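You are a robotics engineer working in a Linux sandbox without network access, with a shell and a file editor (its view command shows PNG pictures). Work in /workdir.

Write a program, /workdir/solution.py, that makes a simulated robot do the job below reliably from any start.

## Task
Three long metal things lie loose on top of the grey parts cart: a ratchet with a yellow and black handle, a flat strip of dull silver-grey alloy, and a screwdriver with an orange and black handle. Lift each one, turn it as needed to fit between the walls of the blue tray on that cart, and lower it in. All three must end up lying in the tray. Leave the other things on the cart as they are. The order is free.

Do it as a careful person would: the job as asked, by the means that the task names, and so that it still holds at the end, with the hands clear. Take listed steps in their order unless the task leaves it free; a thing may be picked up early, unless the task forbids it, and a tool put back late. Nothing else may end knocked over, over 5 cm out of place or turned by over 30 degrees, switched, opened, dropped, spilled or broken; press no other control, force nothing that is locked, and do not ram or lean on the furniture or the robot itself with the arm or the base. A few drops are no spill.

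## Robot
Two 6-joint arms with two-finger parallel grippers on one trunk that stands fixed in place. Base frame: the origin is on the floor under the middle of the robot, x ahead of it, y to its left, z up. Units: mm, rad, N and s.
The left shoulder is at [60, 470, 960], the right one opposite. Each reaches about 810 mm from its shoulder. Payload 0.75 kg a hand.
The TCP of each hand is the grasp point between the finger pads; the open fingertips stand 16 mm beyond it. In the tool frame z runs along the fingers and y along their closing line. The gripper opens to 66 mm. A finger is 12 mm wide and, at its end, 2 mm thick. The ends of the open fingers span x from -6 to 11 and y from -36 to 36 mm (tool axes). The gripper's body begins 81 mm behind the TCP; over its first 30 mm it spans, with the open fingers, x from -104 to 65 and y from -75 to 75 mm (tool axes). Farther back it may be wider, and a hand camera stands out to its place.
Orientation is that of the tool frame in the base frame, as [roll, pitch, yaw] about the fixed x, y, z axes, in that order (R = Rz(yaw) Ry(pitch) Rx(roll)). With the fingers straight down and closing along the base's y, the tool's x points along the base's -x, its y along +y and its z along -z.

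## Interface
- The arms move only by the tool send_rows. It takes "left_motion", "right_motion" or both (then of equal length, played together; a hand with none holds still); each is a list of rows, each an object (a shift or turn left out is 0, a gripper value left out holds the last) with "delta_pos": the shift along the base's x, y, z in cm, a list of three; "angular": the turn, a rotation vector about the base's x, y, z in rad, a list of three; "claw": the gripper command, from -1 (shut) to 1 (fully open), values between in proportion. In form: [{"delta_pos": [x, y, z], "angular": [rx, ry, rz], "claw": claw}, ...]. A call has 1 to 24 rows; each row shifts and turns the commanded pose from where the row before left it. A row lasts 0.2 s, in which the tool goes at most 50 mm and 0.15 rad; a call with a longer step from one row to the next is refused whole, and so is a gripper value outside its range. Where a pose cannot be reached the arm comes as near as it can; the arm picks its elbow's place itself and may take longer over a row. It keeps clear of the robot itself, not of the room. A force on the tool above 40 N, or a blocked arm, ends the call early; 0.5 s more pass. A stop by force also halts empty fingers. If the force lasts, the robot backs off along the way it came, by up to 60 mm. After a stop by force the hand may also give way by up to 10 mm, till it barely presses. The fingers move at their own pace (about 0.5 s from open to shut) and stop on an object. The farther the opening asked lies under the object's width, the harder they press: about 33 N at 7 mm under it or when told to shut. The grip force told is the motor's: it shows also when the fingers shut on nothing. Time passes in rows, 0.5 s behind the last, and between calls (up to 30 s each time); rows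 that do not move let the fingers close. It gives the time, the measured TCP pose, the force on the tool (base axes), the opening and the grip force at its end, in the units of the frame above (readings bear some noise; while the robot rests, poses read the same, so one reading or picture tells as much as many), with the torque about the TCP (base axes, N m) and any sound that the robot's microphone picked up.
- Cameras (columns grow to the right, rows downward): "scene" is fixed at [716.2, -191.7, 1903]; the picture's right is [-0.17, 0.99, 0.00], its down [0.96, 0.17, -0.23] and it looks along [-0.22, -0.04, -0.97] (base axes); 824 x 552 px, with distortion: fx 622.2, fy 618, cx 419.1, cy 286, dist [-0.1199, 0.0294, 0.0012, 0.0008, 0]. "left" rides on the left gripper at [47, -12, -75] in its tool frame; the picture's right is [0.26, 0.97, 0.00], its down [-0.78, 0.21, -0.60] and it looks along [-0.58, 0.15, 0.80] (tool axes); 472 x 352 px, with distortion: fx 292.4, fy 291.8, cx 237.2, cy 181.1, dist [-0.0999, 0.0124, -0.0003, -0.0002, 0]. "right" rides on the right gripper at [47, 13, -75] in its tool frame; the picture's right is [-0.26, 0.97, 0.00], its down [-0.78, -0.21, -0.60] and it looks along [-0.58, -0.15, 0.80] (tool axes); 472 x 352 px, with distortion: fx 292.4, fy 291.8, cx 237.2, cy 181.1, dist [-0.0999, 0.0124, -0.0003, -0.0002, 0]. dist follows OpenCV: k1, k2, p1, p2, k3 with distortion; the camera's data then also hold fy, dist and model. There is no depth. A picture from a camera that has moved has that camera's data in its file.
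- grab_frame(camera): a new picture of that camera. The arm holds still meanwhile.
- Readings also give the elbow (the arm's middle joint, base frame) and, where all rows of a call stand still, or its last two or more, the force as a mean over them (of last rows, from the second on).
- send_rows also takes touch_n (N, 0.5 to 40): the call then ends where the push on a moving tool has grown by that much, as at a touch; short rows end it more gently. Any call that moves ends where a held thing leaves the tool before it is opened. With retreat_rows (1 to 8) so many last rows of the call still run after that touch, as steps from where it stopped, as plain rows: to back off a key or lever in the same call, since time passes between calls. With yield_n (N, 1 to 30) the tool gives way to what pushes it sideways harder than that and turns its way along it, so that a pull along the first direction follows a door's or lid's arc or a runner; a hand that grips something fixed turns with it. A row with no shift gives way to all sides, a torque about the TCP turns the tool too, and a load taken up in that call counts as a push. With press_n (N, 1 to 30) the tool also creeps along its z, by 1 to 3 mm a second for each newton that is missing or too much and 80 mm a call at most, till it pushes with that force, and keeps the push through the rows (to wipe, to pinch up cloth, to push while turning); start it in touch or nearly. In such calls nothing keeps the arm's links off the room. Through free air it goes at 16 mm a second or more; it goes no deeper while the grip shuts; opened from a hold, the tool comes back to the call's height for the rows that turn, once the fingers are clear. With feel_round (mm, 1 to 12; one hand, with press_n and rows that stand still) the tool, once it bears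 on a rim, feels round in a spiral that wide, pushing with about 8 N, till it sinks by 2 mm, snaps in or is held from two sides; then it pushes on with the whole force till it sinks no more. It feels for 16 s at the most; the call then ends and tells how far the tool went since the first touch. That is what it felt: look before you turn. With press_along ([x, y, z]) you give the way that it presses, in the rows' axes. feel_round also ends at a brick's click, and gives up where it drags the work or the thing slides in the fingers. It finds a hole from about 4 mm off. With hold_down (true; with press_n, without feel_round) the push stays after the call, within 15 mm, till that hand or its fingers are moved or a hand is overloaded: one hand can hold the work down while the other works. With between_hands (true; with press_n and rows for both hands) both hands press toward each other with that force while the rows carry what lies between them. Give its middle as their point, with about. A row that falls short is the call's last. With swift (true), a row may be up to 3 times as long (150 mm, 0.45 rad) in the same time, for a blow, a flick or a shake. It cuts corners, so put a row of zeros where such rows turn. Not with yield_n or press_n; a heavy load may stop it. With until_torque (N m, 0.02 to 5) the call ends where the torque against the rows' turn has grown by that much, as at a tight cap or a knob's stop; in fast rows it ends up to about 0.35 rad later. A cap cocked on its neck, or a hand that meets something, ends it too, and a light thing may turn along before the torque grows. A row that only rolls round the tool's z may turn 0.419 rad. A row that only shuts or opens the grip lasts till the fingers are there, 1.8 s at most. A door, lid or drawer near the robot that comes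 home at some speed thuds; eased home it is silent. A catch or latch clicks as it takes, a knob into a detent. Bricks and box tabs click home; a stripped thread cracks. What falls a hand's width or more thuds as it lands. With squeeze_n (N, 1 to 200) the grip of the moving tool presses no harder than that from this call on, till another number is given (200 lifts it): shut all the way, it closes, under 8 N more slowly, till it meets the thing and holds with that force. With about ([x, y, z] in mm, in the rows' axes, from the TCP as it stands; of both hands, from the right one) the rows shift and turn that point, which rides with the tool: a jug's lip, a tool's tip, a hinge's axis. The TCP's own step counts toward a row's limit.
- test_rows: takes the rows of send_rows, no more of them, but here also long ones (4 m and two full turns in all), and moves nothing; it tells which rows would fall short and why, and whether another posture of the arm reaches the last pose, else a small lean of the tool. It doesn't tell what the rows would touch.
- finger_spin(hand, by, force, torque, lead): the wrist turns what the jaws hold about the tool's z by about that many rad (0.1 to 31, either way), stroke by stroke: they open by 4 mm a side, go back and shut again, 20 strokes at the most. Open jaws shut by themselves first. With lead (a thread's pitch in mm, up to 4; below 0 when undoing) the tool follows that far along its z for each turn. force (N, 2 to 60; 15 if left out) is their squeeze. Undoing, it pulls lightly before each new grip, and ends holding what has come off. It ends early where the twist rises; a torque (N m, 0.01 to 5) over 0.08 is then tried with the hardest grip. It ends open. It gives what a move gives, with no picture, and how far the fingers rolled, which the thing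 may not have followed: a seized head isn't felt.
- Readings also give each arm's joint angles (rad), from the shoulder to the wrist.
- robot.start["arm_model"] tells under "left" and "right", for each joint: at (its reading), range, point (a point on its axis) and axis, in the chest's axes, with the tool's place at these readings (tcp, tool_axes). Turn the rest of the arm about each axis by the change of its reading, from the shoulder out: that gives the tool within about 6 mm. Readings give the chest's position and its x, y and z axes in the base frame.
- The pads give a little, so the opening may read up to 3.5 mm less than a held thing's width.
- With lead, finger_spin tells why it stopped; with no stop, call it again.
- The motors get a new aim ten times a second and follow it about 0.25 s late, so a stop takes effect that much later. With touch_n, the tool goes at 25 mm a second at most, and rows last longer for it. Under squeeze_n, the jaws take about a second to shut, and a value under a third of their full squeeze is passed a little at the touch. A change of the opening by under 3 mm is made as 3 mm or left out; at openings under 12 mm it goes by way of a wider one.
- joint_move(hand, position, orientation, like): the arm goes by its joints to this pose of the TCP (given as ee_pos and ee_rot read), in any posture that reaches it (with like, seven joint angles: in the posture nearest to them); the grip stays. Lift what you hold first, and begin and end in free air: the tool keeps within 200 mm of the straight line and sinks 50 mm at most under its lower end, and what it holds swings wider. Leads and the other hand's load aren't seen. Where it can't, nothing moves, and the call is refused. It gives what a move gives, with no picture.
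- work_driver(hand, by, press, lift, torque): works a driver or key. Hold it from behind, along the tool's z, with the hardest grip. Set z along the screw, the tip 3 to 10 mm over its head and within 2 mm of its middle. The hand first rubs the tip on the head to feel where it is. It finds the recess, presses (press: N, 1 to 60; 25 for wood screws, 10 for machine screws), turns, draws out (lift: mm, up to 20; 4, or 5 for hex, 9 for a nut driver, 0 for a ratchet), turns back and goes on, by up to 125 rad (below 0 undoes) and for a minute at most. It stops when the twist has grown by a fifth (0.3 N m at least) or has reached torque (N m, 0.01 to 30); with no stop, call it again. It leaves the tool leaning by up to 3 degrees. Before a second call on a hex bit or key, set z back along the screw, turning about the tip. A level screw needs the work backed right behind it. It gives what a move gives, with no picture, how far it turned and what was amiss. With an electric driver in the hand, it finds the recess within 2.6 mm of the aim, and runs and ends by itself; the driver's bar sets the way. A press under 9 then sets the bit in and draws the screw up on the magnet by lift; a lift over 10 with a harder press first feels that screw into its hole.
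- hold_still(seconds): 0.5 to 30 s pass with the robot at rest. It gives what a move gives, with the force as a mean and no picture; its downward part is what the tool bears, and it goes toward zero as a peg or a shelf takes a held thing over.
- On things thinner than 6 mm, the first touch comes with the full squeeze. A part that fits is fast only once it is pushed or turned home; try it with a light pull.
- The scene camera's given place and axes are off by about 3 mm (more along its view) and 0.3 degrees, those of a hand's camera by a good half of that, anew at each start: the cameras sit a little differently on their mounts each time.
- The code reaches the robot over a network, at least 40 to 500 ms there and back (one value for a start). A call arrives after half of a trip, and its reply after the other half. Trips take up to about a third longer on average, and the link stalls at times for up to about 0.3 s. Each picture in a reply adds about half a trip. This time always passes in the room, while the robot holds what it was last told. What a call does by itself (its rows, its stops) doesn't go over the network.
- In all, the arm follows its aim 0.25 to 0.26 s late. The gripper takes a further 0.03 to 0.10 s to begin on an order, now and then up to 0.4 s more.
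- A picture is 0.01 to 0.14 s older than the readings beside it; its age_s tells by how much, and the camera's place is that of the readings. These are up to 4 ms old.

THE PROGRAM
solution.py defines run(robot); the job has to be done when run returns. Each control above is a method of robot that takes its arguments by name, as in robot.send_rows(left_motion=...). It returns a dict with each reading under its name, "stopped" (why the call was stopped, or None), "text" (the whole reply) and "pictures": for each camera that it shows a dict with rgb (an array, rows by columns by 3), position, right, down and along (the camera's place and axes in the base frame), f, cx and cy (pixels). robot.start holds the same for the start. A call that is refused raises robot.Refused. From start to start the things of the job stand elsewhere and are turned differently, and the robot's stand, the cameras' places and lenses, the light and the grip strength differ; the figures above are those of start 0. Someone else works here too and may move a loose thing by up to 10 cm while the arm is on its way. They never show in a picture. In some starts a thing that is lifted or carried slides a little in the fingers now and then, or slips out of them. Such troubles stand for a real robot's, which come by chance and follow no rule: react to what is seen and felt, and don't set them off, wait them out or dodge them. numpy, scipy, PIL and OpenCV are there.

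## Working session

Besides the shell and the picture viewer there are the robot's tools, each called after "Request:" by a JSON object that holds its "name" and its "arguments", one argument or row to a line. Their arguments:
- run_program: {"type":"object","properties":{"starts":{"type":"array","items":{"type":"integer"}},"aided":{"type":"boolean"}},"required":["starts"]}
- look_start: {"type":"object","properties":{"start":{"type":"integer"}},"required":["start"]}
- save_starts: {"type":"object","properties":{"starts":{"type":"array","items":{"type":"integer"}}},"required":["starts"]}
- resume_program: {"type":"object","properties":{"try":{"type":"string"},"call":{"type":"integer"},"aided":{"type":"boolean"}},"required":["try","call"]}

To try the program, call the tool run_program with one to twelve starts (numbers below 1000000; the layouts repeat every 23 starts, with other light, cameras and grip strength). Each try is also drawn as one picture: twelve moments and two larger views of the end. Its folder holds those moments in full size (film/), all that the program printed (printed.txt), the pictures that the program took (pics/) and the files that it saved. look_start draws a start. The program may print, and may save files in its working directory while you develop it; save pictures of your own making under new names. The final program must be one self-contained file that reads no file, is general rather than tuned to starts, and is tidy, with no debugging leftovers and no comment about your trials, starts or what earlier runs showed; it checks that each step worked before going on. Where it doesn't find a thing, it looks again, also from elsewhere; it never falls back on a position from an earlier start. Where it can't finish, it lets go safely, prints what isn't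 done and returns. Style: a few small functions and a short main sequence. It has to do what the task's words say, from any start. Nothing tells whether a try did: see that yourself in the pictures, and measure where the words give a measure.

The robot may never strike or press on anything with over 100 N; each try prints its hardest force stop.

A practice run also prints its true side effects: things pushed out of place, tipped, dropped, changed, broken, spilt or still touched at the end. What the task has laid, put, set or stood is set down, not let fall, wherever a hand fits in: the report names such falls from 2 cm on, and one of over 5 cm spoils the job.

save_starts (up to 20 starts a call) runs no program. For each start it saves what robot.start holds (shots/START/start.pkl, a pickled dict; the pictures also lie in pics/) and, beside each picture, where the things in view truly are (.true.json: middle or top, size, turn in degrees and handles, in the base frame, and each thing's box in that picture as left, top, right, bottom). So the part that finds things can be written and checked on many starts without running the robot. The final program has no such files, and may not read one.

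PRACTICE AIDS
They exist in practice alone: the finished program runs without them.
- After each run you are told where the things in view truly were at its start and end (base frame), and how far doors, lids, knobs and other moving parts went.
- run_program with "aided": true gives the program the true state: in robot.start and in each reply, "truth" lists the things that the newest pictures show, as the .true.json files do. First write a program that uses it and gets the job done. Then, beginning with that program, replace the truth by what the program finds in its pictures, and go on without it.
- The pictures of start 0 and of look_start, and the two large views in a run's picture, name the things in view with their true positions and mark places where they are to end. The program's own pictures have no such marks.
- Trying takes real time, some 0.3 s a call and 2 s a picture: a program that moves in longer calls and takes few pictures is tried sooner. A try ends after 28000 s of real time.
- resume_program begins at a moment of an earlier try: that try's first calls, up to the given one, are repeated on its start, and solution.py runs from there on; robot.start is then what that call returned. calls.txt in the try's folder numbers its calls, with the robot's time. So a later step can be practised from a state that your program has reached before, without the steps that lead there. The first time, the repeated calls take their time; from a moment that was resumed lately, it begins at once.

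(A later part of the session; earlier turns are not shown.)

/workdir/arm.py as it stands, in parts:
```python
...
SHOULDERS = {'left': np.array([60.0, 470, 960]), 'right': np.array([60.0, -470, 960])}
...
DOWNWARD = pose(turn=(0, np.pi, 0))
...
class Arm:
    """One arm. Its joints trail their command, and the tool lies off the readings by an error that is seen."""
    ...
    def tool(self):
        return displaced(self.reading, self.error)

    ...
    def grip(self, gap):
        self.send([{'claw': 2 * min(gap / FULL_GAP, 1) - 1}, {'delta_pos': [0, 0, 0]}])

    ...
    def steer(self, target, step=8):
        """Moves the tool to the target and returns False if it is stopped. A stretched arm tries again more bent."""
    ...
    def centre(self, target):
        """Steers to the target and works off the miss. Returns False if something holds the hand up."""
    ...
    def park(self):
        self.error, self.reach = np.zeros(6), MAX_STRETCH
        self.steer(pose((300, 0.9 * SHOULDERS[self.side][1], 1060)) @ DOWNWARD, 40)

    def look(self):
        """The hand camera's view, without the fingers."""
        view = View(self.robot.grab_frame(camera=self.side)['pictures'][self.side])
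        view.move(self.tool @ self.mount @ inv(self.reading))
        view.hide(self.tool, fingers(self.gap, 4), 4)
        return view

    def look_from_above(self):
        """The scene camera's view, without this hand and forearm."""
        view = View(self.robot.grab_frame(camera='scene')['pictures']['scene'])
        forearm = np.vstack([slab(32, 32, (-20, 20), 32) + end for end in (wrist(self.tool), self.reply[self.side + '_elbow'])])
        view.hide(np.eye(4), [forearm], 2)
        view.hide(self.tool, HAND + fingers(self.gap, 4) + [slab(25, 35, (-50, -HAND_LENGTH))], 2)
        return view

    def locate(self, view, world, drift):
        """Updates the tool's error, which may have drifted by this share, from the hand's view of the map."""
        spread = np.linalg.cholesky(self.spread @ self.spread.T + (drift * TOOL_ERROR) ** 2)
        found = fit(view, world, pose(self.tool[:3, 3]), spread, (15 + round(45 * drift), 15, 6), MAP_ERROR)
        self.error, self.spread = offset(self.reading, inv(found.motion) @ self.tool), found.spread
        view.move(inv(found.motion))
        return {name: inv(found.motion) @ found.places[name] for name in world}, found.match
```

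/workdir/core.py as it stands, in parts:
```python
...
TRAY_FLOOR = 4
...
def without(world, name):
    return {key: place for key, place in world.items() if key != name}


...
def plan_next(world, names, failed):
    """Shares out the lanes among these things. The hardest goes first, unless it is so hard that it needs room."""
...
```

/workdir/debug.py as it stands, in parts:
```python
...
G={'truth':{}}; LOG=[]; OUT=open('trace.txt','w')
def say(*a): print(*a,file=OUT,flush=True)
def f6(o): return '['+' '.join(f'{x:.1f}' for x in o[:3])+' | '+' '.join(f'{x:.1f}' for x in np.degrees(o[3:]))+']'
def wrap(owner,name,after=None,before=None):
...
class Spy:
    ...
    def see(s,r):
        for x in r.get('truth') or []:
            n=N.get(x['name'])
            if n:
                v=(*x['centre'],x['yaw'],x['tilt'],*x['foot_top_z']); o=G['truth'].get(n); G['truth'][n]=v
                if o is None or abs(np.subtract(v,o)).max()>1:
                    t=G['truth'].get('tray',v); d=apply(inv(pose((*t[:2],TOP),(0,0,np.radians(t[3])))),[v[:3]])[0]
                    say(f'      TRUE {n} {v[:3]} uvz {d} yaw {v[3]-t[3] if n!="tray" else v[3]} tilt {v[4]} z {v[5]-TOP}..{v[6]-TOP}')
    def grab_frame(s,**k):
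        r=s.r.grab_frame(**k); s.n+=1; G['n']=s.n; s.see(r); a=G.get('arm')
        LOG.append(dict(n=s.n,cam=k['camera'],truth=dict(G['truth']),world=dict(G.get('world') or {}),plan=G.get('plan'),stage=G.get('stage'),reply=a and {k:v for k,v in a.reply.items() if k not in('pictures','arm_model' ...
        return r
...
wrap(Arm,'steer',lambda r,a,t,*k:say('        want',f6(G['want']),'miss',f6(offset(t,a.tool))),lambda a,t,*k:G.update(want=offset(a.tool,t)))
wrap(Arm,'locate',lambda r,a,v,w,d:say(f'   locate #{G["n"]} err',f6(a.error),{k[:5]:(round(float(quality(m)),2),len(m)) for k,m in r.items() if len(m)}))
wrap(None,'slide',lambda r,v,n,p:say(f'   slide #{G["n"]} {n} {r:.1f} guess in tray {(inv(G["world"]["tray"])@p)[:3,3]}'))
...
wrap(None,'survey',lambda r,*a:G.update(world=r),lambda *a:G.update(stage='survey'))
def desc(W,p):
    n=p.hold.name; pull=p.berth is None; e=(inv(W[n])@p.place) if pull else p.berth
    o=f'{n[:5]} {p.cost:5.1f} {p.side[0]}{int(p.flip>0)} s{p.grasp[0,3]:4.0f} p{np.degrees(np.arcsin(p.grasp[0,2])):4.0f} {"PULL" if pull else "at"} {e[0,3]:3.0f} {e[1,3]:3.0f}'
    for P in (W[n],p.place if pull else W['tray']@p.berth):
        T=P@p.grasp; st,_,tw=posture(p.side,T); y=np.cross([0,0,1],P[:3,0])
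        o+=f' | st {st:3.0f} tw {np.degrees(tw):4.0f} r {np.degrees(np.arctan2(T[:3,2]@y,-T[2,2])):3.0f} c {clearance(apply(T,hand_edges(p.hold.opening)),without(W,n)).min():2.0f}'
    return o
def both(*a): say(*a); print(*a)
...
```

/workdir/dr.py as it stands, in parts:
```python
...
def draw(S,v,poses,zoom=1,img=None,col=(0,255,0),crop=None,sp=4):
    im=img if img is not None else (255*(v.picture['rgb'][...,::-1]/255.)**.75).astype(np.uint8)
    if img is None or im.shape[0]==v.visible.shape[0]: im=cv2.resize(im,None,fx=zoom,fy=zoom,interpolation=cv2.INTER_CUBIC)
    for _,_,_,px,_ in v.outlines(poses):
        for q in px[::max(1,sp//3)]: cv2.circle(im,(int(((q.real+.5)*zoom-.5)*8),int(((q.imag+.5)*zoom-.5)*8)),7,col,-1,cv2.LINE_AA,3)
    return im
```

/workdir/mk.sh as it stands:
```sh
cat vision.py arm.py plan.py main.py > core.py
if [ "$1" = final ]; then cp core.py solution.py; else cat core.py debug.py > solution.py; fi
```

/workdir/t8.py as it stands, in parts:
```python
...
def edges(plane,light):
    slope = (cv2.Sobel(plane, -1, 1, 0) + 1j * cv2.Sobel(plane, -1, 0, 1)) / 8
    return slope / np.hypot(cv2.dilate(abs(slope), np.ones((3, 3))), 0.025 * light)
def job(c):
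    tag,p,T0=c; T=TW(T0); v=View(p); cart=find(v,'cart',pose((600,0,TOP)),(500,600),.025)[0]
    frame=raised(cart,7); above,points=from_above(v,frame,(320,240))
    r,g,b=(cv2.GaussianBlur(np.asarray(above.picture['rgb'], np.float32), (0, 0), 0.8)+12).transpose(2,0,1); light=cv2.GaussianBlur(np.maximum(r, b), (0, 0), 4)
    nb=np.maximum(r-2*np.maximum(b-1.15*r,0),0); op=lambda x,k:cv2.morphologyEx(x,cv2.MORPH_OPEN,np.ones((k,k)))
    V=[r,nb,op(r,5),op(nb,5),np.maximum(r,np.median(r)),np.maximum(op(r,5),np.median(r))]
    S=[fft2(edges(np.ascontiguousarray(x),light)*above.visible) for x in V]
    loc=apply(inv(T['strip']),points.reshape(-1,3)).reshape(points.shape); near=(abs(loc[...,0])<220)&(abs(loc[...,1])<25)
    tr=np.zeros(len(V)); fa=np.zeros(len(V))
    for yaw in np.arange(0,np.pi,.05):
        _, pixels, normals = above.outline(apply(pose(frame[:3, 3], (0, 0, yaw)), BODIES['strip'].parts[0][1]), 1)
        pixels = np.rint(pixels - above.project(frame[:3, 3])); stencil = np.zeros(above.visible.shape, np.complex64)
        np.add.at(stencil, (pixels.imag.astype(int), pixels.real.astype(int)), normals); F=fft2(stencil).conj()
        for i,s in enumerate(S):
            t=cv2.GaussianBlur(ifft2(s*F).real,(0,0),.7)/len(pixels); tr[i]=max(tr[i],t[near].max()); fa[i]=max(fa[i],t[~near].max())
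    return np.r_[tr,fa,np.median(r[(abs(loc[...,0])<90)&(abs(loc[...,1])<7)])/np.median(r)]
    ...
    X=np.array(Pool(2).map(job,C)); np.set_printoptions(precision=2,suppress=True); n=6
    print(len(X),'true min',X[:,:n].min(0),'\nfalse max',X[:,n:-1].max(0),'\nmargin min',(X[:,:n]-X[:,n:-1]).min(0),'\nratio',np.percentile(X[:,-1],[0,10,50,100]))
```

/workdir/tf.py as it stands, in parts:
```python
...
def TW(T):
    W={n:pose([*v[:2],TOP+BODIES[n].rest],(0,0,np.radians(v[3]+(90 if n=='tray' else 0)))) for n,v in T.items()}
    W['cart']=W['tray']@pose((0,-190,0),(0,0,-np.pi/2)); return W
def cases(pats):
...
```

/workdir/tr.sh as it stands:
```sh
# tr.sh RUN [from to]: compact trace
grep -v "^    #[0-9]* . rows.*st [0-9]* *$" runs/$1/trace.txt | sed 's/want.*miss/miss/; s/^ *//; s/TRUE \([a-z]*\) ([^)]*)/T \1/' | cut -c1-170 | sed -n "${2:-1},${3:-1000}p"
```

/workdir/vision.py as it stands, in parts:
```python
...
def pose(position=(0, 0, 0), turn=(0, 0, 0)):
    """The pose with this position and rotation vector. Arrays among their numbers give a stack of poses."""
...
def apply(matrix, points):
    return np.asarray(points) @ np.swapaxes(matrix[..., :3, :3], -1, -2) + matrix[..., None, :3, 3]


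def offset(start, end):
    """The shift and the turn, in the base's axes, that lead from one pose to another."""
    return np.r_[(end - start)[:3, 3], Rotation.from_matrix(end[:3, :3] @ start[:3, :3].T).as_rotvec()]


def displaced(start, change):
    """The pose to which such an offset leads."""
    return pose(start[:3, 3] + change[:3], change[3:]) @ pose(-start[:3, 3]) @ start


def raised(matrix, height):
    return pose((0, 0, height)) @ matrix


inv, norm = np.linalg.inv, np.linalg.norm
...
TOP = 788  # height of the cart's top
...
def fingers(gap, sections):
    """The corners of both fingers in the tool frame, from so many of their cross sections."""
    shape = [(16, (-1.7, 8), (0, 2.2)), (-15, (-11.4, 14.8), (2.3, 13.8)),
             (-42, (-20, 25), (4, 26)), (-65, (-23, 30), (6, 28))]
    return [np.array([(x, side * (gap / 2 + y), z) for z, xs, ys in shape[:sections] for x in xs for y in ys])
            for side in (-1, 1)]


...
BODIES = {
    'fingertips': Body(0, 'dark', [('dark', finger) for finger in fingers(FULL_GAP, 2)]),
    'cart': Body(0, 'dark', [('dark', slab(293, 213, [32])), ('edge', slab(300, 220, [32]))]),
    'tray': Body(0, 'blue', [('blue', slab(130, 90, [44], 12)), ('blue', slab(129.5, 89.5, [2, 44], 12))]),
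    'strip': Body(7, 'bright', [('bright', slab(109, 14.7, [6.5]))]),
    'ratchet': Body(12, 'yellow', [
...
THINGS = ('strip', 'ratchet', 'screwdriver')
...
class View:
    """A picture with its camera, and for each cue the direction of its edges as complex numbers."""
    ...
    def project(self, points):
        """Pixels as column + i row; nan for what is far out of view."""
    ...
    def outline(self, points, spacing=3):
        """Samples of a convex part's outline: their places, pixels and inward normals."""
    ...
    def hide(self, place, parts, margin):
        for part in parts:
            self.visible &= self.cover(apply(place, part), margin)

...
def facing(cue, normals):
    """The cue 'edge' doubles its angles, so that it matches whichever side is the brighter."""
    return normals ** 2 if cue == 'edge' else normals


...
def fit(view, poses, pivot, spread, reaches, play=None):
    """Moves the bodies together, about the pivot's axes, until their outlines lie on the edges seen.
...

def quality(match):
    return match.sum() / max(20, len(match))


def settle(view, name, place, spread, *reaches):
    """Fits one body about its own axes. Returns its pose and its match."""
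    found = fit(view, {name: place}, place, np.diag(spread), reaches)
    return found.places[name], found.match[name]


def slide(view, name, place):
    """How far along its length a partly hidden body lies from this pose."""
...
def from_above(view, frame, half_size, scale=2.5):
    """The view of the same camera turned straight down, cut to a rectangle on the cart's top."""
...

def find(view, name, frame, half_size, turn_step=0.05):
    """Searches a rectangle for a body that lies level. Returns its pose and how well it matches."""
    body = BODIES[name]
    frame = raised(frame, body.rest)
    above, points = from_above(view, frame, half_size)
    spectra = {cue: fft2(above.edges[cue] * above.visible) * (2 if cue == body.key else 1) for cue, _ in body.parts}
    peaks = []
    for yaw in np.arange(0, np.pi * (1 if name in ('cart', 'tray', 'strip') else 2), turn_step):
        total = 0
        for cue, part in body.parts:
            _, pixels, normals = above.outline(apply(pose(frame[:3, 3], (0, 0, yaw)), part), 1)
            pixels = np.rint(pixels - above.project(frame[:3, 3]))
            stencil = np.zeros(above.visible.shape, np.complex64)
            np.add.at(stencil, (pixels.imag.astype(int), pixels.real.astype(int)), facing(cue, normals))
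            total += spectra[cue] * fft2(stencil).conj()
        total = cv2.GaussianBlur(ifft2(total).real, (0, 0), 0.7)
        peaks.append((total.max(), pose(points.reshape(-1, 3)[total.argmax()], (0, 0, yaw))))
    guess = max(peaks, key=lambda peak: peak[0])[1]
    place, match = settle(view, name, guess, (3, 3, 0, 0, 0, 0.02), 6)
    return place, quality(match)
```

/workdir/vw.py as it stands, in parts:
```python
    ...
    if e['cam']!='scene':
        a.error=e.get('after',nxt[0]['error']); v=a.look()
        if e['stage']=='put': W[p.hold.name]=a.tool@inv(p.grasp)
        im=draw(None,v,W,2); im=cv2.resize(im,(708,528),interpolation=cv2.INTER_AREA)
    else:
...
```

```bash
cd /workdir && python - <<'E'
s=open('t8.py').read()
s=s.replace("V=[r,nb,op(r,5),op(nb,5),np.maximum(r,np.median(r)),np.maximum(op(r,5),np.median(r))]","V=[r]*6; er=lambda x,k:cv2.erode(np.ascontiguousarray(x),np.ones((k,k)))/np.median(x); m=np.minimum(r,b); Wt=[er(r,5),er(m,5),er(m,7),er(m,5)**2,er(m,7)**2,er(r,7)]")
s=s.replace("/len(pixels); tr","/len(pixels)*Wt[i]; tr").replace("(X[:,:n]-X[:,n:-1]).min(0)","np.sort(X[:,:n]/X[:,n:-1],0)[:4]")
open('t8.py','w').write(s)
E
export OMP_NUM_THREADS=1; time python t8.py
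```

```text
76 true min [1.   1.01 1.   1.29 1.28 0.99] 
false max [0.86 0.83 0.78 1.69 1.5  0.8 ] 
margin min [[1.34 1.62 1.63 1.56 1.61 1.68]
 [1.43 1.63 1.64 1.61 1.64 1.71]
 [1.44 1.79 1.84 1.64 1.67 1.72]
 [1.53 1.86 1.87 1.65 1.69 1.72]] 
ratio [1.32 1.47 1.8  2.33]
real	0m31.239s
user	0m58.648s
sys	0m0.297s
```

```bash
cd /workdir && python - <<'E'
s=open('vision.py').read()
a=s.index("def find(")
s=s[:a]+'''def find(view, name, frame, half_size):
    """Searches a rectangle for a body that lies level. Returns its pose, or None if nothing there matches."""
    body = BODIES[name]
    frame = raised(frame, body.rest)
    above, points = from_above(view, frame, half_size)
    spectra = {cue: fft2(above.edges[cue] * above.visible) * (2 if cue == body.key else 1) for cue, _ in body.parts}
    red = above.picture['rgb'][..., 0].astype(float)
    shine = cv2.erode(red, np.ones((7, 7))) / np.median(red + 1)  # tells the strip from a gap of its width
    weight = np.clip(shine - 0.7, body.key != 'bright', 1).ravel()
    peaks = []
    for yaw in np.linspace(0, np.pi * (1 if name in ('cart', 'tray', 'strip') else 2), 128, endpoint=False):
        total = 0
        for cue, part in body.parts:
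            _, pixels, normals = above.outline(apply(pose(frame[:3, 3], (0, 0, yaw)), part), 1)
            pixels = np.rint(pixels - above.project(frame[:3, 3]))
            stencil = np.zeros(red.shape, np.complex64)
            np.add.at(stencil, (pixels.imag.astype(int), pixels.real.astype(int)), facing(cue, normals))
            total += spectra[cue] * fft2(stencil).conj()
        total = weight * cv2.GaussianBlur(ifft2(total).real, (0, 0), 0.7).ravel()
        peaks.append((total.max(), total.argmax(), yaw))
    _, index, yaw = max(peaks)
    place, match = settle(view, name, pose(points.reshape(-1, 3)[index], (0, 0, yaw)), (3, 3, 0, 0, 0, 0.02), 6)
    return place if weight[index] * quality(match) > SEEN else None
'''
s=s.replace("def quality(match):","SEEN = 0.3  # the quality from which a body counts as seen\n\n\ndef quality(match):")
open('vision.py','w').write(s)
E
cat > main.py <<'E'


# ---------------------------------------------------------------- the job

CARRY = 80  # how high a thing is carried over the cart's top
HOPELESS = 300  # plans that cost more are not tried


def lookouts(arms):
    """Yields views of the cart: from above, then from each hand at two places, then from above again."""
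    yield arms['left'].look_from_above()
    for side, arm in arms.items():
        inward = -np.sign(SHOULDERS[side][1])
        for bearing in (0.35 * inward, 0.8 * inward):
            arm.steer(pose(SHOULDERS[side], (0, 0, bearing)) @ pose((480, 0, 130)) @ DOWNWARD, 35)
            yield arm.look()
        arm.park()
    yield arms['left'].look_from_above()


def survey(arms):
    """Maps the cart, the tray and the things, with the arms parked."""
    world = {}
    for view in lookouts(arms):
        for name in [name for name in ('cart', 'tray') + THINGS if name not in world]:
            area = (world['cart'], (320, 240)) if 'cart' in world else (pose((600, 0, TOP)), (500, 600))
            place = find(view, name, *area)
            if place is not None:
                world[name] = place
                world[name] = raised(place, TRAY_FLOOR * in_tray(world, name))
        if len(world) == 2 + len(THINGS):
            break
    for arm in arms.values():
        arm.park()
    return world


def in_tray(world, name):
    if name not in world or 'tray' not in world:
        return False
    points = np.vstack([part for _, part in BODIES[name].parts])
    return (abs(apply(inv(world['tray']) @ world[name], points))[:, :2] < (127, 89)).all()


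def follow_tray(view, world):
    """The map after a new look at the cart and the tray. Things go along with what they lie on."""
    motions = {'cart': np.eye(4), 'tray': np.eye(4)}
    for name in motions:
        place = find(view, name, world['cart'], (400, 320))
        if place is not None:
            reversed_ = place[:3, 0] @ world[name][:3, 0] < 0
            motions[name] = place @ pose(turn=(0, 0, np.pi * reversed_)) @ inv(world[name])
    return {name: motions.get(name, motions['tray' if in_tray(world, name) else 'cart']) @ world[name] for name in world}


def pinch(arm, world, plan):
    """Comes down on a thing, looking at each stage, and shuts the fingers. Returns whether they hold it as planned."""
    name, place = plan.hold.name, world[plan.hold.name]
    arm.grip(plan.hold.opening)
    arm.steer(raised(place @ plan.grasp @ pose((0, 0, -90)), 20), 35)
    arm.steer(place @ plan.grasp @ pose((0, 0, -85)))
    for drift, back in ((1, 55), (0.15, 32), (0.12, 16), (0.1, 12)):
        places, match = arm.locate(arm.look(), world, drift)
        goal = places[name] @ plan.grasp
        if quality(match[name]) < SEEN or not arm.centre(goal @ pose((0, 0, -back))):
            return False
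    sink = 12 * abs(goal[2, 1])  # a rolled hand rests on its lower finger and has to follow it down as it shuts
    if not arm.steer(raised(goal, -sink)) or offset(goal, arm.tool)[2] > 10:
        return False
    arm.grip(0)
    return arm.gap > 0.4 * plan.hold.width and abs(slide(arm.look_from_above(), name, place)) < 14


def held_pose(view, tool, plan):
    """Where the hand camera shows the held thing. It is then hidden from the view."""
    name, place = plan.hold.name, tool @ inv(plan.grasp)
    pivot = place @ pose((plan.grasp[0, 3], 0, 0))
    found = fit(view, {name: place}, pivot, np.diag([8, 1, 3, 0, 0.08, 0.04]), (50, 12))
    view.hide(found.places[name], [part for _, part in BODIES[name].parts], 6)
    return found.places[name], quality(found.match[name])


def put(arm, world, plan):
    """Lifts the pinched thing and lowers it into its berth, looking at each stage. Returns whether it got there."""
    name, world = plan.hold.name, without(world, plan.hold.name)
    if not arm.centre(raised(arm.tool, CARRY)):
        return False
    world = follow_tray(arm.look_from_above(), world)
    if not arm.steer(raised(world['tray'] @ plan.berth @ plan.grasp, CARRY), 25):
        return False
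    for drift, height in ((0.8, 60), (0.15, 45), (0.12, 12)):
        view, above = arm.look(), arm.look_from_above()
        world = follow_tray(above, world)
        grasp = inv(held_pose(view, arm.tool, plan)[0]) @ arm.tool
        arm.locate(view, world, drift)
        held = arm.tool @ inv(grasp)
        seen, match = settle(above, name, held, (12, 4, 0, 0, 0, 0.03), 18)
        along = (inv(held) @ seen)[0, 3] * (quality(match) > 0.5)
        yaw = offset(plan.grasp, grasp)[5]
        grasp = displaced(plan.grasp, np.array([grasp[0, 3] - plan.grasp[0, 3] - along, 0, 0, 0, 0, yaw]))
        goal = world['tray'] @ plan.berth @ grasp
        if not arm.centre(raised(goal, height)) or arm.gap < 4:
            return False
    return arm.steer(raised(goal, -3))


def withdraw(arm):
    arm.grip(arm.gap + 8)
    arm.steer(raised(arm.tool @ pose((0, 0, -70)), 40), 12)
    arm.park()


def carry_out(arm, world, plan):
    """Returns whether the plan worked. A thing that does not go into the tray is laid back where it was."""
    if not pinch(arm, world, plan):
        return False
    origin, error = arm.tool, arm.error
    if plan.berth is None:
        return arm.steer(plan.place @ inv(world[plan.hold.name]) @ origin)
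    if put(arm, world, plan):
        return True
    if arm.gap > 4:
        arm.steer(raised(arm.tool, origin[2, 3] + CARRY - arm.tool[2, 3]))
        arm.error = error
        arm.steer(raised(origin, CARRY), 25)
        arm.steer(origin)
    return False


def run(robot):
    arms, failed = {side: Arm(robot, side) for side in SHOULDERS}, []
    for arm in arms.values():
        arm.park()
    for _ in range(12):
        world = survey(arms)
        left = [name for name in THINGS if name in world and not in_tray(world, name)]
        if not left:
            break
        plan = plan_next(world, left, failed)
        if plan.cost > HOPELESS:
            break
        if not carry_out(arms[plan.side], world, plan):
            failed.append(plan)
        withdraw(arms[plan.side])
E
python - <<'E'
s=open('/workdir/debug.py').read()
a=s.index("wrap(Arm,'locate'"); b=s.index("def desc")
s=s[:a]+'''def a_loc(r,a,v,w,d):
    next(e for e in LOG[::-1] if e.get('cam')==a.side).update(after=a.error.copy(),places=r[0])
    say(f'   locate #{G["n"]} err',f6(a.error),' '.join(f'{k[:3]} {quality(m):.2f}/{len(m)}' for k,m in r[1].items() if len(m)))
wrap(Arm,'locate',a_loc)
wrap(None,'slide',lambda r,v,n,p:say(f'   slide #{G["n"]} {n} {r:.1f}'))
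wrap(None,'held_pose',lambda r,v,t,p:(next(e for e in LOG[::-1] if e.get('cam')==p.side).update(held=inv(t)@r[0]),say(f'   inhand #{G["n"]}',f6(offset(p.grasp,inv(r[0])@t)),f'{r[1]:.2f}')))
wrap(None,'settle',lambda r,v,n,p,sp,*a:sp[0]==12 and say('   scene fit',f6(offset(np.eye(4),inv(p)@r[0])),f'{quality(r[1]):.2f}/{len(r[1])}','at',(inv(G["world"]["tray"])@r[0])[:3,3]))
wrap(None,'follow_tray',lambda r,*a:G.update(world=r))
wrap(None,'find',lambda r,v,n,*a:r is None and both(f'  NOT FOUND #{G["n"]} {n}'))
def a_survey(r,*a):
    G.update(world=r)
    for n,p in r.items():
        if n in THINGS and 'tray' in r: p=inv(r['tray'])@p
        say(f'  find #{G["frame"]} {n} {p[:2,3]} {np.degrees(np.arctan2(p[1,0],p[0,0])):.1f}')
wrap(None,'survey',a_survey,lambda *a:G.update(stage='survey'))
'''+s[b:]
s=s.replace("s.n+=1; G['n']=s.n; s.see(r)","s.n+=1; G['n']=G['frame']=s.n; s.see(r)")
open('/workdir/debug.py','w').write(s)
s=open('/workdir/vw.py').read()
s=s.replace("a.error=e.get('after',nxt[0]['error']); v=a.look()","a.error=e.get('after',e['error']); v=a.look(); W=dict(e.get('places',W))").replace("if e['stage']=='put': W[p.hold.name]=a.tool@inv(p.grasp)\n        im=draw(None,v,W,2)","if 'held' in e: W[p.hold.name]=a.tool@e['held']\n        im=draw(None,v,W,2)")
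open('/workdir/vw.py','w').write(s)
s=open('/workdir/arm.py').read()
s=s.replace('''        self.steer(pose((300, 0.9 * SHOULDERS[self.side][1], 1060)) @ DOWNWARD, 40)
''','''        rest = pose((300, 0.9 * SHOULDERS[self.side][1], 1060)) @ DOWNWARD
        if norm(offset(self.tool, rest)[:3]) > 40:
            self.steer(rest, 40)
''')
open('/workdir/arm.py','w').write(s)
E
sh mk.sh; cat > tf2.py <<'E'
from tf import *
import core,warnings; warnings.simplefilter('ignore')
from multiprocessing import Pool
def job(c):
    tag,p,T0=c; T=TW(T0); v=View(p); F={'cart':find(v,'cart',pose((600,0,TOP)),(500,600))}
    for n in ('tray',)+THINGS: F[n]=find(v,n,F['cart'],(320,240))
    bad=[n for n in F if F[n] is None or (n in T and n!='cart' and norm((F[n]-T[n])[:2,3])>18)]
    if bad: print(tag,[(n,F[n] if F[n] is None else (F[n]-T[n])[:2,3]) for n in bad])
if __name__=='__main__': print(len(Pool(2).map(job,list(cases(sys.argv[1:])))))
E
export OMP_NUM_THREADS=1; time python tf2.py shots 012 010
```

```text
93
real	1m18.196s
user	2m29.262s
sys	0m0.350s
```

Request:
{"name": "run_program", "arguments": {
  "starts": [13,19],
  "aided": true
}}

```text
start 13: the program ran to its end; ended at 284 s after 140 calls; force stops 0; side effects: none; picture: runs/013_start13/film.png
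truly, at the start (base frame, mm): ratchet middle [635.0, 92.0, 804.0], turned -94.0 degrees; parts tray middle [476.0, 104.0, 811.0], turned -4.0 degrees; dull alloy trim strip middle [529.0, 275.0, 795.0], turned -4.0 degrees; cross screwdriver middle [502.0, -74.0, 803.0], turned -4.0 degrees
truly, at the end (base frame, mm): ratchet middle [424.0, 98.0, 808.0], turned 87.0 degrees; parts tray middle [474.0, 103.0, 811.0], turned -5.0 degrees; dull alloy trim strip middle [529.0, 100.0, 799.0], turned -94.0 degrees; cross screwdriver middle [485.0, 101.0, 807.0], turned 82.0 degrees
PLAN #3 ratch  27.6 l1 s -67 p  21 PULL -49  -3 | st 564 tw   95 r  23 c  5 | st 546 tw   87 r  23 c  4
PLAN #25 screw  25.1 r0 s -40 p  18 at  -5  -3 | st 532 tw  -63 r  -1 c  2 | st 565 tw   26 r -28 c  6
PLAN #65 ratch  25.2 l1 s  31 p  15 at  -5  52 | st 572 tw  112 r  29 c  3 | st 565 tw  -50 r  10 c  8
PLAN #104 strip  13.4 l1 s  14 p  -6 at   0 -52 | st 484 tw   24 r  -3 c  4 | st 553 tw  -58 r  -9 c  3

start 19: the program ran to its end; ended at 196 s after 114 calls; force stops 0; side effects: none; picture: runs/013_start19/film.png
truly, at the start (base frame, mm): ratchet middle [564.0, -19.0, 804.0], turned -140.0 degrees; parts tray middle [462.0, 104.0, 811.0], turned -50.0 degrees; dull alloy trim strip middle [622.0, 186.0, 795.0], turned -50.0 degrees; cross screwdriver middle [353.0, -38.0, 803.0], turned -50.0 degrees; shampoo bottle middle [629.0, -316.0, 885.0], turned -140.0 degrees; grease tin middle [722.0, -225.0, 828.0], turned -140.0 degrees
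truly, at the end (base frame, mm): ratchet middle [480.0, 79.0, 808.0], turned -141.0 degrees; parts tray middle [480.0, 81.0, 811.0], turned -50.0 degrees; dull alloy trim strip middle [453.0, 115.0, 799.0], turned 38.0 degrees; cross screwdriver middle [515.0, 41.0, 807.0], turned 32.0 degrees; shampoo bottle middle [629.0, -316.0, 885.0], turned -140.0 degrees
PLAN #3 strip  10.3 l1 s  39 p -12 at   1  45 | st 555 tw  -29 r  -1 c  3 | st 519 tw   93 r  -8 c  8
PLAN #37 screw  10.8 l0 s -41 p   2 at   1 -44 | st 540 tw   11 r  -1 c  3 | st 547 tw   86 r -18 c 15
PLAN #76 ratch  20.8 r1 s  33 p -33 at  -0   4 | st 538 tw   14 r -14 c  8 | st 566 tw  -27 r   2 c  2
```

Request:
{"name": "run_program", "arguments": {
  "starts": [23,24,25,26,27,28,29,30,31,33,37,43],
  "aided": true
}}

```text
start 23: the program ran to its end; ended at 170 s after 104 calls; force stops 0; side effects: none; picture: runs/014_start23/film.png
truly, at the start (base frame, mm): ratchet middle [601.0, -42.0, 804.0], turned -141.0 degrees; parts tray middle [500.0, 82.0, 811.0], turned -51.0 degrees; dull alloy trim strip middle [660.0, 162.0, 795.0], turned -51.0 degrees; cross screwdriver middle [389.0, -60.0, 803.0], turned -51.0 degrees; shampoo bottle middle [663.0, -340.0, 885.0], turned -141.0 degrees
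truly, at the end (base frame, mm): ratchet middle [527.0, 43.0, 808.0], turned -141.0 degrees; parts tray middle [500.0, 82.0, 811.0], turned -51.0 degrees; dull alloy trim strip middle [501.0, 81.0, 799.0], turned 39.0 degrees; cross screwdriver middle [472.0, 127.0, 807.0], turned 40.0 degrees; shampoo bottle middle [663.0, -340.0, 885.0], turned -141.0 degrees
PLAN #3 strip  20.8 l1 s  48 p -20 at   0   1 | st 568 tw  -34 r   0 c  1 | st 541 tw  105 r  10 c 23
PLAN #37 screw  12.0 l0 s -41 p   8 at   3  46 | st 556 tw    8 r  -2 c  3 | st 546 tw   89 r   4 c  4
PLAN #71 ratch  11.0 r1 s  34 p -32 at  -2 -47 | st 547 tw   -8 r   8 c 21 | st 558 tw  -23 r   6 c  4

start 24: the program ran to its end; ended at 209 s after 121 calls; force stops 0; side effects: none; picture: runs/014_start24/film.png
truly, at the start (base frame, mm): ratchet middle [605.0, -111.0, 804.0], turned -134.0 degrees; parts tray middle [491.0, 1.0, 811.0], turned -44.0 degrees; dull alloy trim strip middle [642.0, 98.0, 795.0], turned -44.0 degrees; cross screwdriver middle [397.0, -152.0, 803.0], turned -44.0 degrees; shampoo bottle middle [700.0, -400.0, 885.0], turned -134.0 degrees; grease tin middle [784.0, -300.0, 828.0], turned -134.0 degrees
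truly, at the end (base frame, mm): ratchet middle [531.0, -29.0, 808.0], turned -133.0 degrees; parts tray middle [492.0, 2.0, 811.0], turned -44.0 degrees; dull alloy trim strip middle [497.0, -2.0, 799.0], turned -133.0 degrees; cross screwdriver middle [455.0, 38.0, 807.0], turned 49.0 degrees; shampoo bottle middle [700.0, -400.0, 885.0], turned -134.0 degrees
PLAN #3 strip  25.0 l1 s  55 p -20 at   0   2 | st 567 tw  -17 r  -1 c  2 | st 554 tw -117 r -23 c 13
PLAN #39 screw  13.6 r0 s -40 p   9 at  -2  46 | st 473 tw -102 r  -1 c  2 | st 563 tw   -1 r   8 c  6
PLAN #75 ratch   8.0 r1 s  32 p -19 at  -2 -52 | st 551 tw    6 r  12 c 19 | st 543 tw   -4 r  10 c  4
  pinch False 80
PLAN #84 ratch   8.1 r1 s  32 p -20 at  -2 -53 | st 548 tw    4 r  13 c 18 | st 541 tw   -6 r  11 c  4

start 25: the program ran to its end; ended at 171 s after 113 calls; force stops 0; side effects: none; picture: runs/014_start25/film.png
truly, at the start (base frame, mm): ratchet middle [580.0, 7.0, 804.0], turned -132.0 degrees; parts tray middle [461.0, 114.0, 811.0], turned -42.0 degrees; dull alloy trim strip middle [608.0, 217.0, 795.0], turned -42.0 degrees; cross screwdriver middle [374.0, -44.0, 803.0], turned -42.0 degrees; shampoo bottle middle [688.0, -278.0, 885.0], turned -132.0 degrees
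truly, at the end (base frame, mm): ratchet middle [491.0, 85.0, 808.0], turned -132.0 degrees; parts tray middle [461.0, 114.0, 811.0], turned -42.0 degrees; dull alloy trim strip middle [458.0, 115.0, 799.0], turned 49.0 degrees; cross screwdriver middle [424.0, 144.0, 807.0], turned -132.0 degrees
PLAN #3 ratch   9.6 r1 s  34 p -34 at  -2 -43 | st 556 tw   -2 r  11 c 14 | st 558 tw  -15 r   6 c  6
PLAN #39 screw   8.5 l0 s -41 p   4 at   1  44 | st 548 tw   16 r  -4 c  2 | st 529 tw  -96 r  -9 c  8
PLAN #77 strip   8.6 l1 s  27 p -10 at  -2   1 | st 546 tw  -20 r  -1 c  3 | st 527 tw  103 r   4 c  9

start 26: the program ran to its end; ended at 298 s after 165 calls; force stops 0; side effects: none; picture: runs/014_start26/film.png
truly, at the start (base frame, mm): ratchet middle [556.0, 48.0, 804.0], turned -134.0 degrees; parts tray middle [441.0, 159.0, 811.0], turned -44.0 degrees; dull alloy trim strip middle [591.0, 257.0, 795.0], turned -44.0 degrees; cross screwdriver middle [348.0, 5.0, 803.0], turned -44.0 degrees; shampoo bottle middle [652.0, -241.0, 885.0], turned -134.0 degrees; grease tin middle [735.0, -140.0, 828.0], turned -134.0 degrees
truly, at the end (base frame, mm): ratchet middle [470.0, 125.0, 808.0], turned -134.0 degrees; parts tray middle [442.0, 159.0, 811.0], turned -44.0 degrees; dull alloy trim strip middle [404.0, 198.0, 799.0], turned 46.0 degrees; cross screwdriver middle [437.0, 159.0, 807.0], turned -133.0 degrees; shampoo bottle middle [653.0, -241.0, 885.0], turned -134.0 degrees
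PLAN #3 screw   5.5 l0 s -39 p  -5 at   0   0 | st 520 tw   13 r  -2 c  3 | st 477 tw   85 r  -3 c 35
  put False 20
PLAN #24 screw   8.6 l0 s -40 p  -3 at  -1  45 | st 513 tw   10 r  -6 c  2 | st 475 tw  -96 r  -8 c  8
  put False 40
PLAN #44 screw  38.5 l1 s -40 p  37 at  -2  -2 | st 380 tw  -85 r -13 c -1 | st 533 tw   62 r  -4 c  6
PLAN #85 strip   7.1 l1 s  26 p  -5 at  -0  46 | st 531 tw  -25 r   0 c  3 | st 463 tw   93 r  -7 c  8
PLAN #123 ratch   4.5 l0 s  32 p  -4 at  -0 -47 | st 553 tw  -87 r  26 c  9 | st 451 tw  -81 r  23 c  8

start 27: the program ran to its end; ended at 211 s after 110 calls; force stops 0; side effects: none; picture: runs/014_start27/film.png
truly, at the start (base frame, mm): ratchet middle [616.0, -74.0, 804.0], turned -135.0 degrees; parts tray middle [502.0, 38.0, 811.0], turned -45.0 degrees; dull alloy trim strip middle [653.0, 135.0, 795.0], turned -45.0 degrees; cross screwdriver middle [408.0, -115.0, 803.0], turned -45.0 degrees
truly, at the end (base frame, mm): ratchet middle [544.0, 5.0, 808.0], turned -135.0 degrees; parts tray middle [499.0, 44.0, 811.0], turned -44.0 degrees; dull alloy trim strip middle [505.0, 33.0, 799.0], turned -136.0 degrees; cross screwdriver middle [468.0, 77.0, 807.0], turned 48.0 degrees
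PLAN #3 strip  25.5 l1 s  52 p -20 at  -1   2 | st 565 tw  -21 r  -1 c  1 | st 561 tw -120 r -21 c 16
PLAN #39 screw  20.8 r0 s -38 p  19 at  -4  43 | st 509 tw -111 r  -1 c  1 | st 567 tw   -4 r   6 c  5
PLAN #75 ratch  14.6 r1 s  32 p -27 at  -1 -56 | st 552 tw   -0 r  16 c 15 | st 550 tw  -11 r  14 c  3

start 28: the program ran to its end; ended at 536 s after 229 calls; force stops 0; side effects: none; picture: runs/014_start28/film.png
truly, at the start (base frame, mm): ratchet middle [594.0, 55.0, 804.0], turned -134.0 degrees; parts tray middle [480.0, 167.0, 811.0], turned -44.0 degrees; dull alloy trim strip middle [631.0, 264.0, 795.0], turned -44.0 degrees; cross screwdriver middle [386.0, 15.0, 803.0], turned -44.0 degrees; shampoo bottle middle [689.0, -234.0, 885.0], turned -134.0 degrees
truly, at the end (base frame, mm): ratchet middle [626.0, 26.0, 801.0], turned -139.0 degrees; parts tray middle [492.0, 164.0, 811.0], turned -47.0 degrees; dull alloy trim strip middle [504.0, 151.0, 799.0], turned 44.0 degrees; cross screwdriver middle [389.0, 13.0, 803.0], turned -44.0 degrees
PLAN #3 ratch   9.0 l0 s  32 p  -2 at   1 -47 | st 566 tw  -94 r  31 c  6 | st 449 tw  -97 r  32 c 21
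  put False 20
PLAN #25 ratch   9.4 l1 s  32 p  -4 at   1 -48 | st 566 tw   89 r  31 c  6 | st 440 tw   96 r  35 c 20
  put False 42
PLAN #46 ratch  27.8 r1 s  47 p -42 PULL  16 -21 | st 567 tw   -1 r   0 c 20 | st 552 tw   -6 r   0 c 18
  pinch False 51
PLAN #55 ratch  28.3 r1 s  47 p -42 PULL  -0 -18 | st 567 tw    1 r  -1 c 22 | st 568 tw   -2 r  -1 c 20
  pinch False 60
PLAN #64 strip   9.5 l1 s  37 p  -8 at  -0  -2 | st 552 tw  -28 r   0 c  3 | st 506 tw   92 r   1 c 39
PLAN #98 ratch  35.1 l0 s  36 p -13 at  -1   6 | st 574 tw  -78 r  36 c  1 | st 400 tw  -60 r  24 c 11
  pinch False 103
PLAN #108 ratch  31.8 l1 s  33 p  -3 at  -0  44 | st 573 tw   84 r  36 c  1 | st 542 tw -103 r  22 c 16
  pinch False 120
PLAN #124 screw   7.3 l0 s -40 p  -0 at  -1  44 | st 529 tw    9 r  -4 c  4 | st 529 tw -103 r -19 c  7
  put False 156
PLAN #164 ratch  50.3 l1 s  45 p  -4 PULL  26 -18 | st 576 tw   87 r  35 c  4 | st 557 tw   91 r  35 c -1
  pinch False 176
PLAN #180 ratch  38.9 l0 s  34 p  -5 PULL  17   6 | st 571 tw  -94 r  37 c  2 | st 575 tw  -91 r  37 c  7
  pinch False 185
PLAN #190 ratch  51.3 l0 s -53 p -10 PULL  -8   5 | st 571 tw  -99 r  40 c -0 | st 578 tw -100 r  40 c  5
PLAN #211 ratch  41.8 l1 s -44 p  -9 PULL   8   3 | st 572 tw   73 r  43 c  5 | st 573 tw   75 r  43 c  5

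start 29: the program ran to its end; ended at 267 s after 144 calls; force stops 0; side effects: none; picture: runs/014_start29/film.png
truly, at the start (base frame, mm): ratchet middle [613.0, 97.0, 804.0], turned -128.0 degrees; parts tray middle [487.0, 196.0, 811.0], turned -38.0 degrees; dull alloy trim strip middle [627.0, 309.0, 795.0], turned -38.0 degrees; cross screwdriver middle [410.0, 34.0, 803.0], turned -38.0 degrees; shampoo bottle middle [738.0, -180.0, 885.0], turned -128.0 degrees
truly, at the end (base frame, mm): ratchet middle [529.0, 170.0, 808.0], turned -128.0 degrees; parts tray middle [489.0, 195.0, 811.0], turned -38.0 degrees; dull alloy trim strip middle [489.0, 196.0, 799.0], turned -124.0 degrees; cross screwdriver middle [453.0, 227.0, 807.0], turned 51.0 degrees
PLAN #3 ratch   5.7 l1 s  33 p  -3 at  -0 -47 | st 555 tw   94 r  30 c  8 | st 435 tw   95 r  31 c 22
PLAN #40 screw   6.0 l0 s -40 p  -1 at  -0  43 | st 520 tw   13 r  -0 c  4 | st 479 tw   89 r   6 c  8
PLAN #75 strip   6.5 l1 s  23 p  -7 at   1  -2 | st 543 tw  -26 r   1 c  3 | st 482 tw -108 r  -8 c  7
  put False 92
PLAN #96 strip  14.0 l0 s  25 p -20 at   2  -1 | st 498 tw  141 r   0 c  2 | st 502 tw   63 r  -5 c  7
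  pinch False 103
PLAN #108 strip  23.5 l1 s  52 p  -7 at  -0   2 | st 554 tw  -36 r  15 c  3 | st 529 tw -104 r   5 c  6

start 30: the program ran to its end; ended at 194 s after 119 calls; force stops 0; side effects: none; picture: runs/014_start30/film.png
truly, at the start (base frame, mm): ratchet middle [601.0, -52.0, 804.0], turned -141.0 degrees; parts tray middle [501.0, 73.0, 811.0], turned -51.0 degrees; dull alloy trim strip middle [663.0, 151.0, 795.0], turned -51.0 degrees; cross screwdriver middle [389.0, -68.0, 803.0], turned -51.0 degrees; shampoo bottle middle [660.0, -351.0, 885.0], turned -141.0 degrees
truly, at the end (base frame, mm): ratchet middle [527.0, 31.0, 808.0], turned -143.0 degrees; parts tray middle [500.0, 74.0, 811.0], turned -52.0 degrees; dull alloy trim strip middle [504.0, 74.0, 799.0], turned 39.0 degrees; cross screwdriver middle [468.0, 114.0, 807.0], turned 40.0 degrees; shampoo bottle middle [660.0, -351.0, 885.0], turned -141.0 degrees
PLAN #3 strip  26.8 l0 s  53 p -26 at   1   0 | st 564 tw  142 r   1 c  2 | st 546 tw  -67 r  14 c 17
PLAN #45 screw  16.0 l0 s -41 p  10 at  -2  46 | st 561 tw    8 r   1 c  2 | st 559 tw   91 r   4 c  4
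PLAN #81 ratch  12.1 r1 s  33 p -30 at  -5 -50 | st 555 tw   -5 r   8 c 24 | st 564 tw  -22 r   9 c  4

start 31: the program ran to its end; ended at 214 s after 123 calls; force stops 0; side effects: none; picture: runs/014_start31/film.png
truly, at the start (base frame, mm): ratchet middle [580.0, -20.0, 804.0], turned -137.0 degrees; parts tray middle [471.0, 98.0, 811.0], turned -47.0 degrees; dull alloy trim strip middle [627.0, 187.0, 795.0], turned -47.0 degrees; cross screwdriver middle [370.0, -50.0, 803.0], turned -47.0 degrees; shampoo bottle middle [659.0, -313.0, 885.0], turned -137.0 degrees
truly, at the end (base frame, mm): ratchet middle [498.0, 54.0, 808.0], turned -139.0 degrees; parts tray middle [472.0, 99.0, 811.0], turned -47.0 degrees; dull alloy trim strip middle [437.0, 132.0, 799.0], turned 44.0 degrees; cross screwdriver middle [472.0, 97.0, 807.0], turned -139.0 degrees; shampoo bottle middle [659.0, -313.0, 885.0], turned -137.0 degrees
PLAN #3 strip  10.7 l1 s  42 p -12 at  -0  45 | st 554 tw  -27 r  -1 c  2 | st 526 tw   97 r  -6 c  7
PLAN #41 screw   8.5 l0 s -40 p   4 at   2  -2 | st 549 tw   12 r  -1 c  3 | st 549 tw -104 r   3 c  6
PLAN #79 ratch  10.8 r1 s  35 p -32 at  -6 -49 | st 551 tw   -5 r   6 c 23 | st 561 tw  -26 r   9 c  5
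  pinch False 83
PLAN #87 ratch  10.3 r1 s  34 p -31 at  -7 -49 | st 487 tw  -19 r  11 c 12 | st 561 tw  -26 r   9 c  6

start 33: the program ran to its end; ended at 474 s after 248 calls; force stops 1, the hardest at 40 N; side effects: dull trim was dropped, not set down; dull alloy trim strip was let fall 5 cm into its place; picture: runs/014_start33/film.png
truly, at the start (base frame, mm): ratchet middle [651.0, -60.0, 804.0], turned -135.0 degrees; parts tray middle [538.0, 53.0, 811.0], turned -45.0 degrees; dull alloy trim strip middle [689.0, 149.0, 795.0], turned -45.0 degrees; cross screwdriver middle [443.0, -100.0, 803.0], turned -45.0 degrees
truly, at the end (base frame, mm): ratchet middle [570.0, 30.0, 831.0], turned -136.0 degrees; parts tray middle [539.0, 57.0, 811.0], turned -44.0 degrees; dull alloy trim strip middle [617.0, 97.0, 827.0], turned 4.0 degrees; cross screwdriver middle [497.0, 90.0, 807.0], turned 64.0 degrees
PLAN #3 strip  38.6 l1 s  61 p -25 at   3   4 | st 567 tw  -28 r   0 c  0 | st 561 tw  120 r  22 c  9
  put False 26
PLAN #30 screw  42.7 r0 s -41 p  24 at -10  40 | st 538 tw -111 r   1 c  0 | st 568 tw   -2 r   8 c  7
  pinch False 36
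PLAN #40 screw  31.3 r0 s  44 p   4 PULL  75  -2 | st 525 tw  -81 r   9 c 17 | st 542 tw  -72 r   9 c 15
  pinch False 44
PLAN #48 screw  31.0 r1 s  44 p   5 PULL  79   0 | st 523 tw   98 r  10 c 17 | st 543 tw  107 r  10 c 17
PLAN #70 ratch  23.1 r1 s  32 p -34 at   5 -46 | st 570 tw    3 r  17 c  6 | st 559 tw  -13 r   8 c  6
PLAN #109 screw  27.1 r1 s  44 p   9 PULL  27   7 | st 527 tw  112 r  14 c 15 | st 546 tw  115 r  14 c 21
PLAN #131 screw  20.2 r0 s -40 p  33 at  -5  41 | st 507 tw -109 r  12 c  8 | st 555 tw    3 r  12 c  5
PLAN #166 strip  43.0 l0 s -21 p  17 at  -8   2 | st 564 tw   57 r -12 c  3 | st 558 tw -115 r  23 c  3
  pinch False 180
PLAN #184 strip  36.5 l1 s -33 p  22 at   1   3 | st 566 tw -116 r  -5 c  4 | st 551 tw   56 r  27 c  3
  pinch False 195
PLAN #200 strip  42.3 l0 s -24 p  16 at  -2   3 | st 565 tw   56 r -11 c  4 | st 551 tw -112 r  24 c  3
  pinch False 215
PLAN #219 strip  42.8 l1 s -31 p  27 at  -8   5 | st 558 tw -110 r  -3 c  4 | st 558 tw   58 r  24 c  3
  pinch False 227
PLAN #232 strip  45.9 l0 s -22 p  21 at  -6   5 | st 559 tw   61 r  -9 c  3 | st 558 tw -115 r  22 c  3
  pinch False 245

start 37: the program ran to its end; ended at 309 s after 160 calls; force stops 0; side effects: none; picture: runs/014_start37/film.png
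truly, at the start (base frame, mm): ratchet middle [578.0, -111.0, 804.0], turned -136.0 degrees; parts tray middle [467.0, 5.0, 811.0], turned -46.0 degrees; dull alloy trim strip middle [621.0, 97.0, 795.0], turned -46.0 degrees; cross screwdriver middle [369.0, -146.0, 803.0], turned -46.0 degrees
truly, at the end (base frame, mm): ratchet middle [494.0, -22.0, 808.0], turned -133.0 degrees; parts tray middle [466.0, 11.0, 811.0], turned -44.0 degrees; dull alloy trim strip middle [433.0, 44.0, 799.0], turned -135.0 degrees; cross screwdriver middle [466.0, 16.0, 807.0], turned 45.0 degrees; shampoo bottle middle [664.0, -402.0, 885.0], turned -136.0 degrees
PLAN #3 strip  19.9 l1 s  54 p -17 at   1   1 | st 567 tw  -17 r   0 c  2 | st 552 tw -111 r -18 c 22
  pinch False 16
PLAN #20 screw   9.1 r0 s -40 p   8 at  -1  -0 | st 459 tw -103 r  -1 c  2 | st 556 tw   -7 r   2 c 36
PLAN #63 ratch  16.5 r1 s  32 p -11 at  -1 -55 | st 553 tw   -2 r  17 c 24 | st 552 tw   -5 r   6 c  2
PLAN #103 strip  94.1 l1 s  99 p -30 PULL  89   0 | st 571 tw  -21 r   0 c -1 | st 486 tw  -32 r   0 c -1
PLAN #123 strip  27.5 l1 s  57 p -17 at   1  40 | st 565 tw  -17 r   1 c  2 | st 563 tw -105 r  -4 c  4

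start 43: the program ran to its end; ended at 209 s after 115 calls; force stops 0; side effects: none; picture: runs/014_start43/film.png
truly, at the start (base frame, mm): ratchet middle [628.0, -54.0, 804.0], turned -131.0 degrees; parts tray middle [507.0, 50.0, 811.0], turned -41.0 degrees; dull alloy trim strip middle [651.0, 157.0, 795.0], turned -41.0 degrees; cross screwdriver middle [423.0, -108.0, 803.0], turned -41.0 degrees; shampoo bottle middle [741.0, -336.0, 885.0], turned -131.0 degrees
truly, at the end (base frame, mm): ratchet middle [476.0, 82.0, 808.0], turned -132.0 degrees; parts tray middle [508.0, 52.0, 811.0], turned -41.0 degrees; dull alloy trim strip middle [508.0, 49.0, 799.0], turned -130.0 degrees; cross screwdriver middle [544.0, 16.0, 807.0], turned 47.0 degrees
PLAN #3 screw  20.8 r0 s -42 p  20 at  -5 -45 | st 515 tw -106 r  -1 c  1 | st 564 tw   -4 r -12 c  7
PLAN #40 strip  20.7 l1 s  54 p -16 at  -1   1 | st 562 tw  -17 r  -0 c  2 | st 550 tw -111 r -18 c 22
PLAN #77 ratch   9.6 r1 s  33 p -33 at  -3  43 | st 555 tw   16 r   8 c 19 | st 539 tw   -3 r  -2 c  4
```

```bash
cd /workdir; awk '/PLAN #3 /,/PLAN #30/' runs/014_start33/trace.txt | sed 's/want.*miss/miss/; s/^ *//; s/TRUE \([a-z]*\) ([^)]*)/T \1/; s/slack \[[^]]*\]//' | cut -c1-250 | tail -42
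```

```text
miss [0.0 0.6 -0.9 | 0.1 0.2 -0.1]
locate #10 err [-3.4 -3.9 -0.4 | 0.7 -3.0 -0.9] car 0.87/122 tra 0.62/64 str 0.75/162
#11 l rows 4 z 50.6  F [-19.4   8.6   2.5] gap 39.1 st 567  
miss [1.5 -1.3 1.0 | -0.1 -0.2 0.3]
#12 l rows 1 z 48.4  F [ 29.3 -11.8  -4.5] gap 39.1 st 566  
miss [-1.3 1.0 -1.2 | 0.2 0.4 -0.2]
#13 l rows 1 z 48.3  F [-6.   3.  -5.3] gap 39.1 st 566  
miss [-1.7 0.3 -1.3 | 0.1 0.3 -0.2]
locate #14 err [-2.7 -3.2 -0.5 | 1.1 -3.4 -0.9] car 0.80/129 tra 0.69/65 str 0.77/184
#15 l rows 3 z 36.4  F [-23.3   9.8   3.8] gap 39.1 st 570  
miss [-0.5 0.3 1.1 | -0.2 -0.3 0.4]
locate #16 err [-2.5 -1.9 0.9 | 1.2 -3.3 -1.2] car 0.84/115 tra 0.69/66 str 0.77/186
#17 l rows 2 z 31.3  F [-28.4  11.8   2.5] gap 39.1 st 574  
miss [2.4 -0.8 1.2 | -0.0 -0.3 -0.3]
#18 l rows 1 z 28.3  F [ 29.9 -11.2  -6.1] gap 39.1 st 573  
miss [0.4 -0.1 -1.8 | 0.0 0.1 0.2]
#19 l rows 2 z 21.4  F [-26.4  11.2   4.9] gap 38.8 st 574  
miss [-1.5 -0.1 2.3 | -0.1 -0.2 -0.2]
#20 l rows 2 z 21.2  F [-16.7   6.7   4.6] gap 31.5 st 574  
slide #21 strip 0.0
pinch True 21
#22 l rows 14 z 96.3  F [ 6.2 -2.5 -8.5] gap 31.5 st 581  
miss [2.7 -2.0 -4.9 | -0.6 -1.1 0.2]
#23 l rows 2 z 100.2  F [ 34.3 -13.9  -1.9] gap 31.5 st 578  
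miss [-0.1 1.4 -1.0 | -0.7 -1.2 0.4]
T strip uvz [ 38.9 176.1  89. ] yaw 1.0 tilt 2 z 77.0..100.0
#25 l rows 24 z 110.4  F [-17.2  16.3  -2.2] gap 21.7 st 555  
#26 l rows 16 z 110.3  F [-8.9  7.5 -2.2] gap 0.0 st 555  stopped in row 1 (left hand): the held thing left the tool; the commanded pose is now the measured one
miss [66.4 64.1 6.7 | 10.2 1.5 -33.9]
put False 26
#27 l rows 2 z 110.1  F [ 8.5 -8.6  2. ] gap 8.0 st 555  
#28 l rows 12 z 208.3  F [-1.3  2.1 -9.7] gap 8.0 st 558  
miss [3.9 -2.7 -1.9 | 0.2 -0.0 -0.4]
#29 l rows 15 z 289.5  F [11.7 -2.1  6.1] gap 8.0 st 397  
miss [-1.0 1.8 17.5 | -1.8 -1.1 0.4]
T strip uvz [31.1 70.7 37. ] yaw 54.0 tilt 14 z 4.0..71.0
find #30 cart [671.5 -84.8] 135.6
find #30 tray [534.8  49.2] 45.5
find #30 strip [ 80.5 -26.4] -31.4
find #30 ratchet [   2.5 -162.2] 179.7
find #30 screwdriver [-176.5  -39.9] -90.8
PLAN #30 screw  42.7 r0 s -41 p  24 at -10  40 | st 538 tw -111 r   1 c  0 | st 568 tw   -2 r   8 c  7
```

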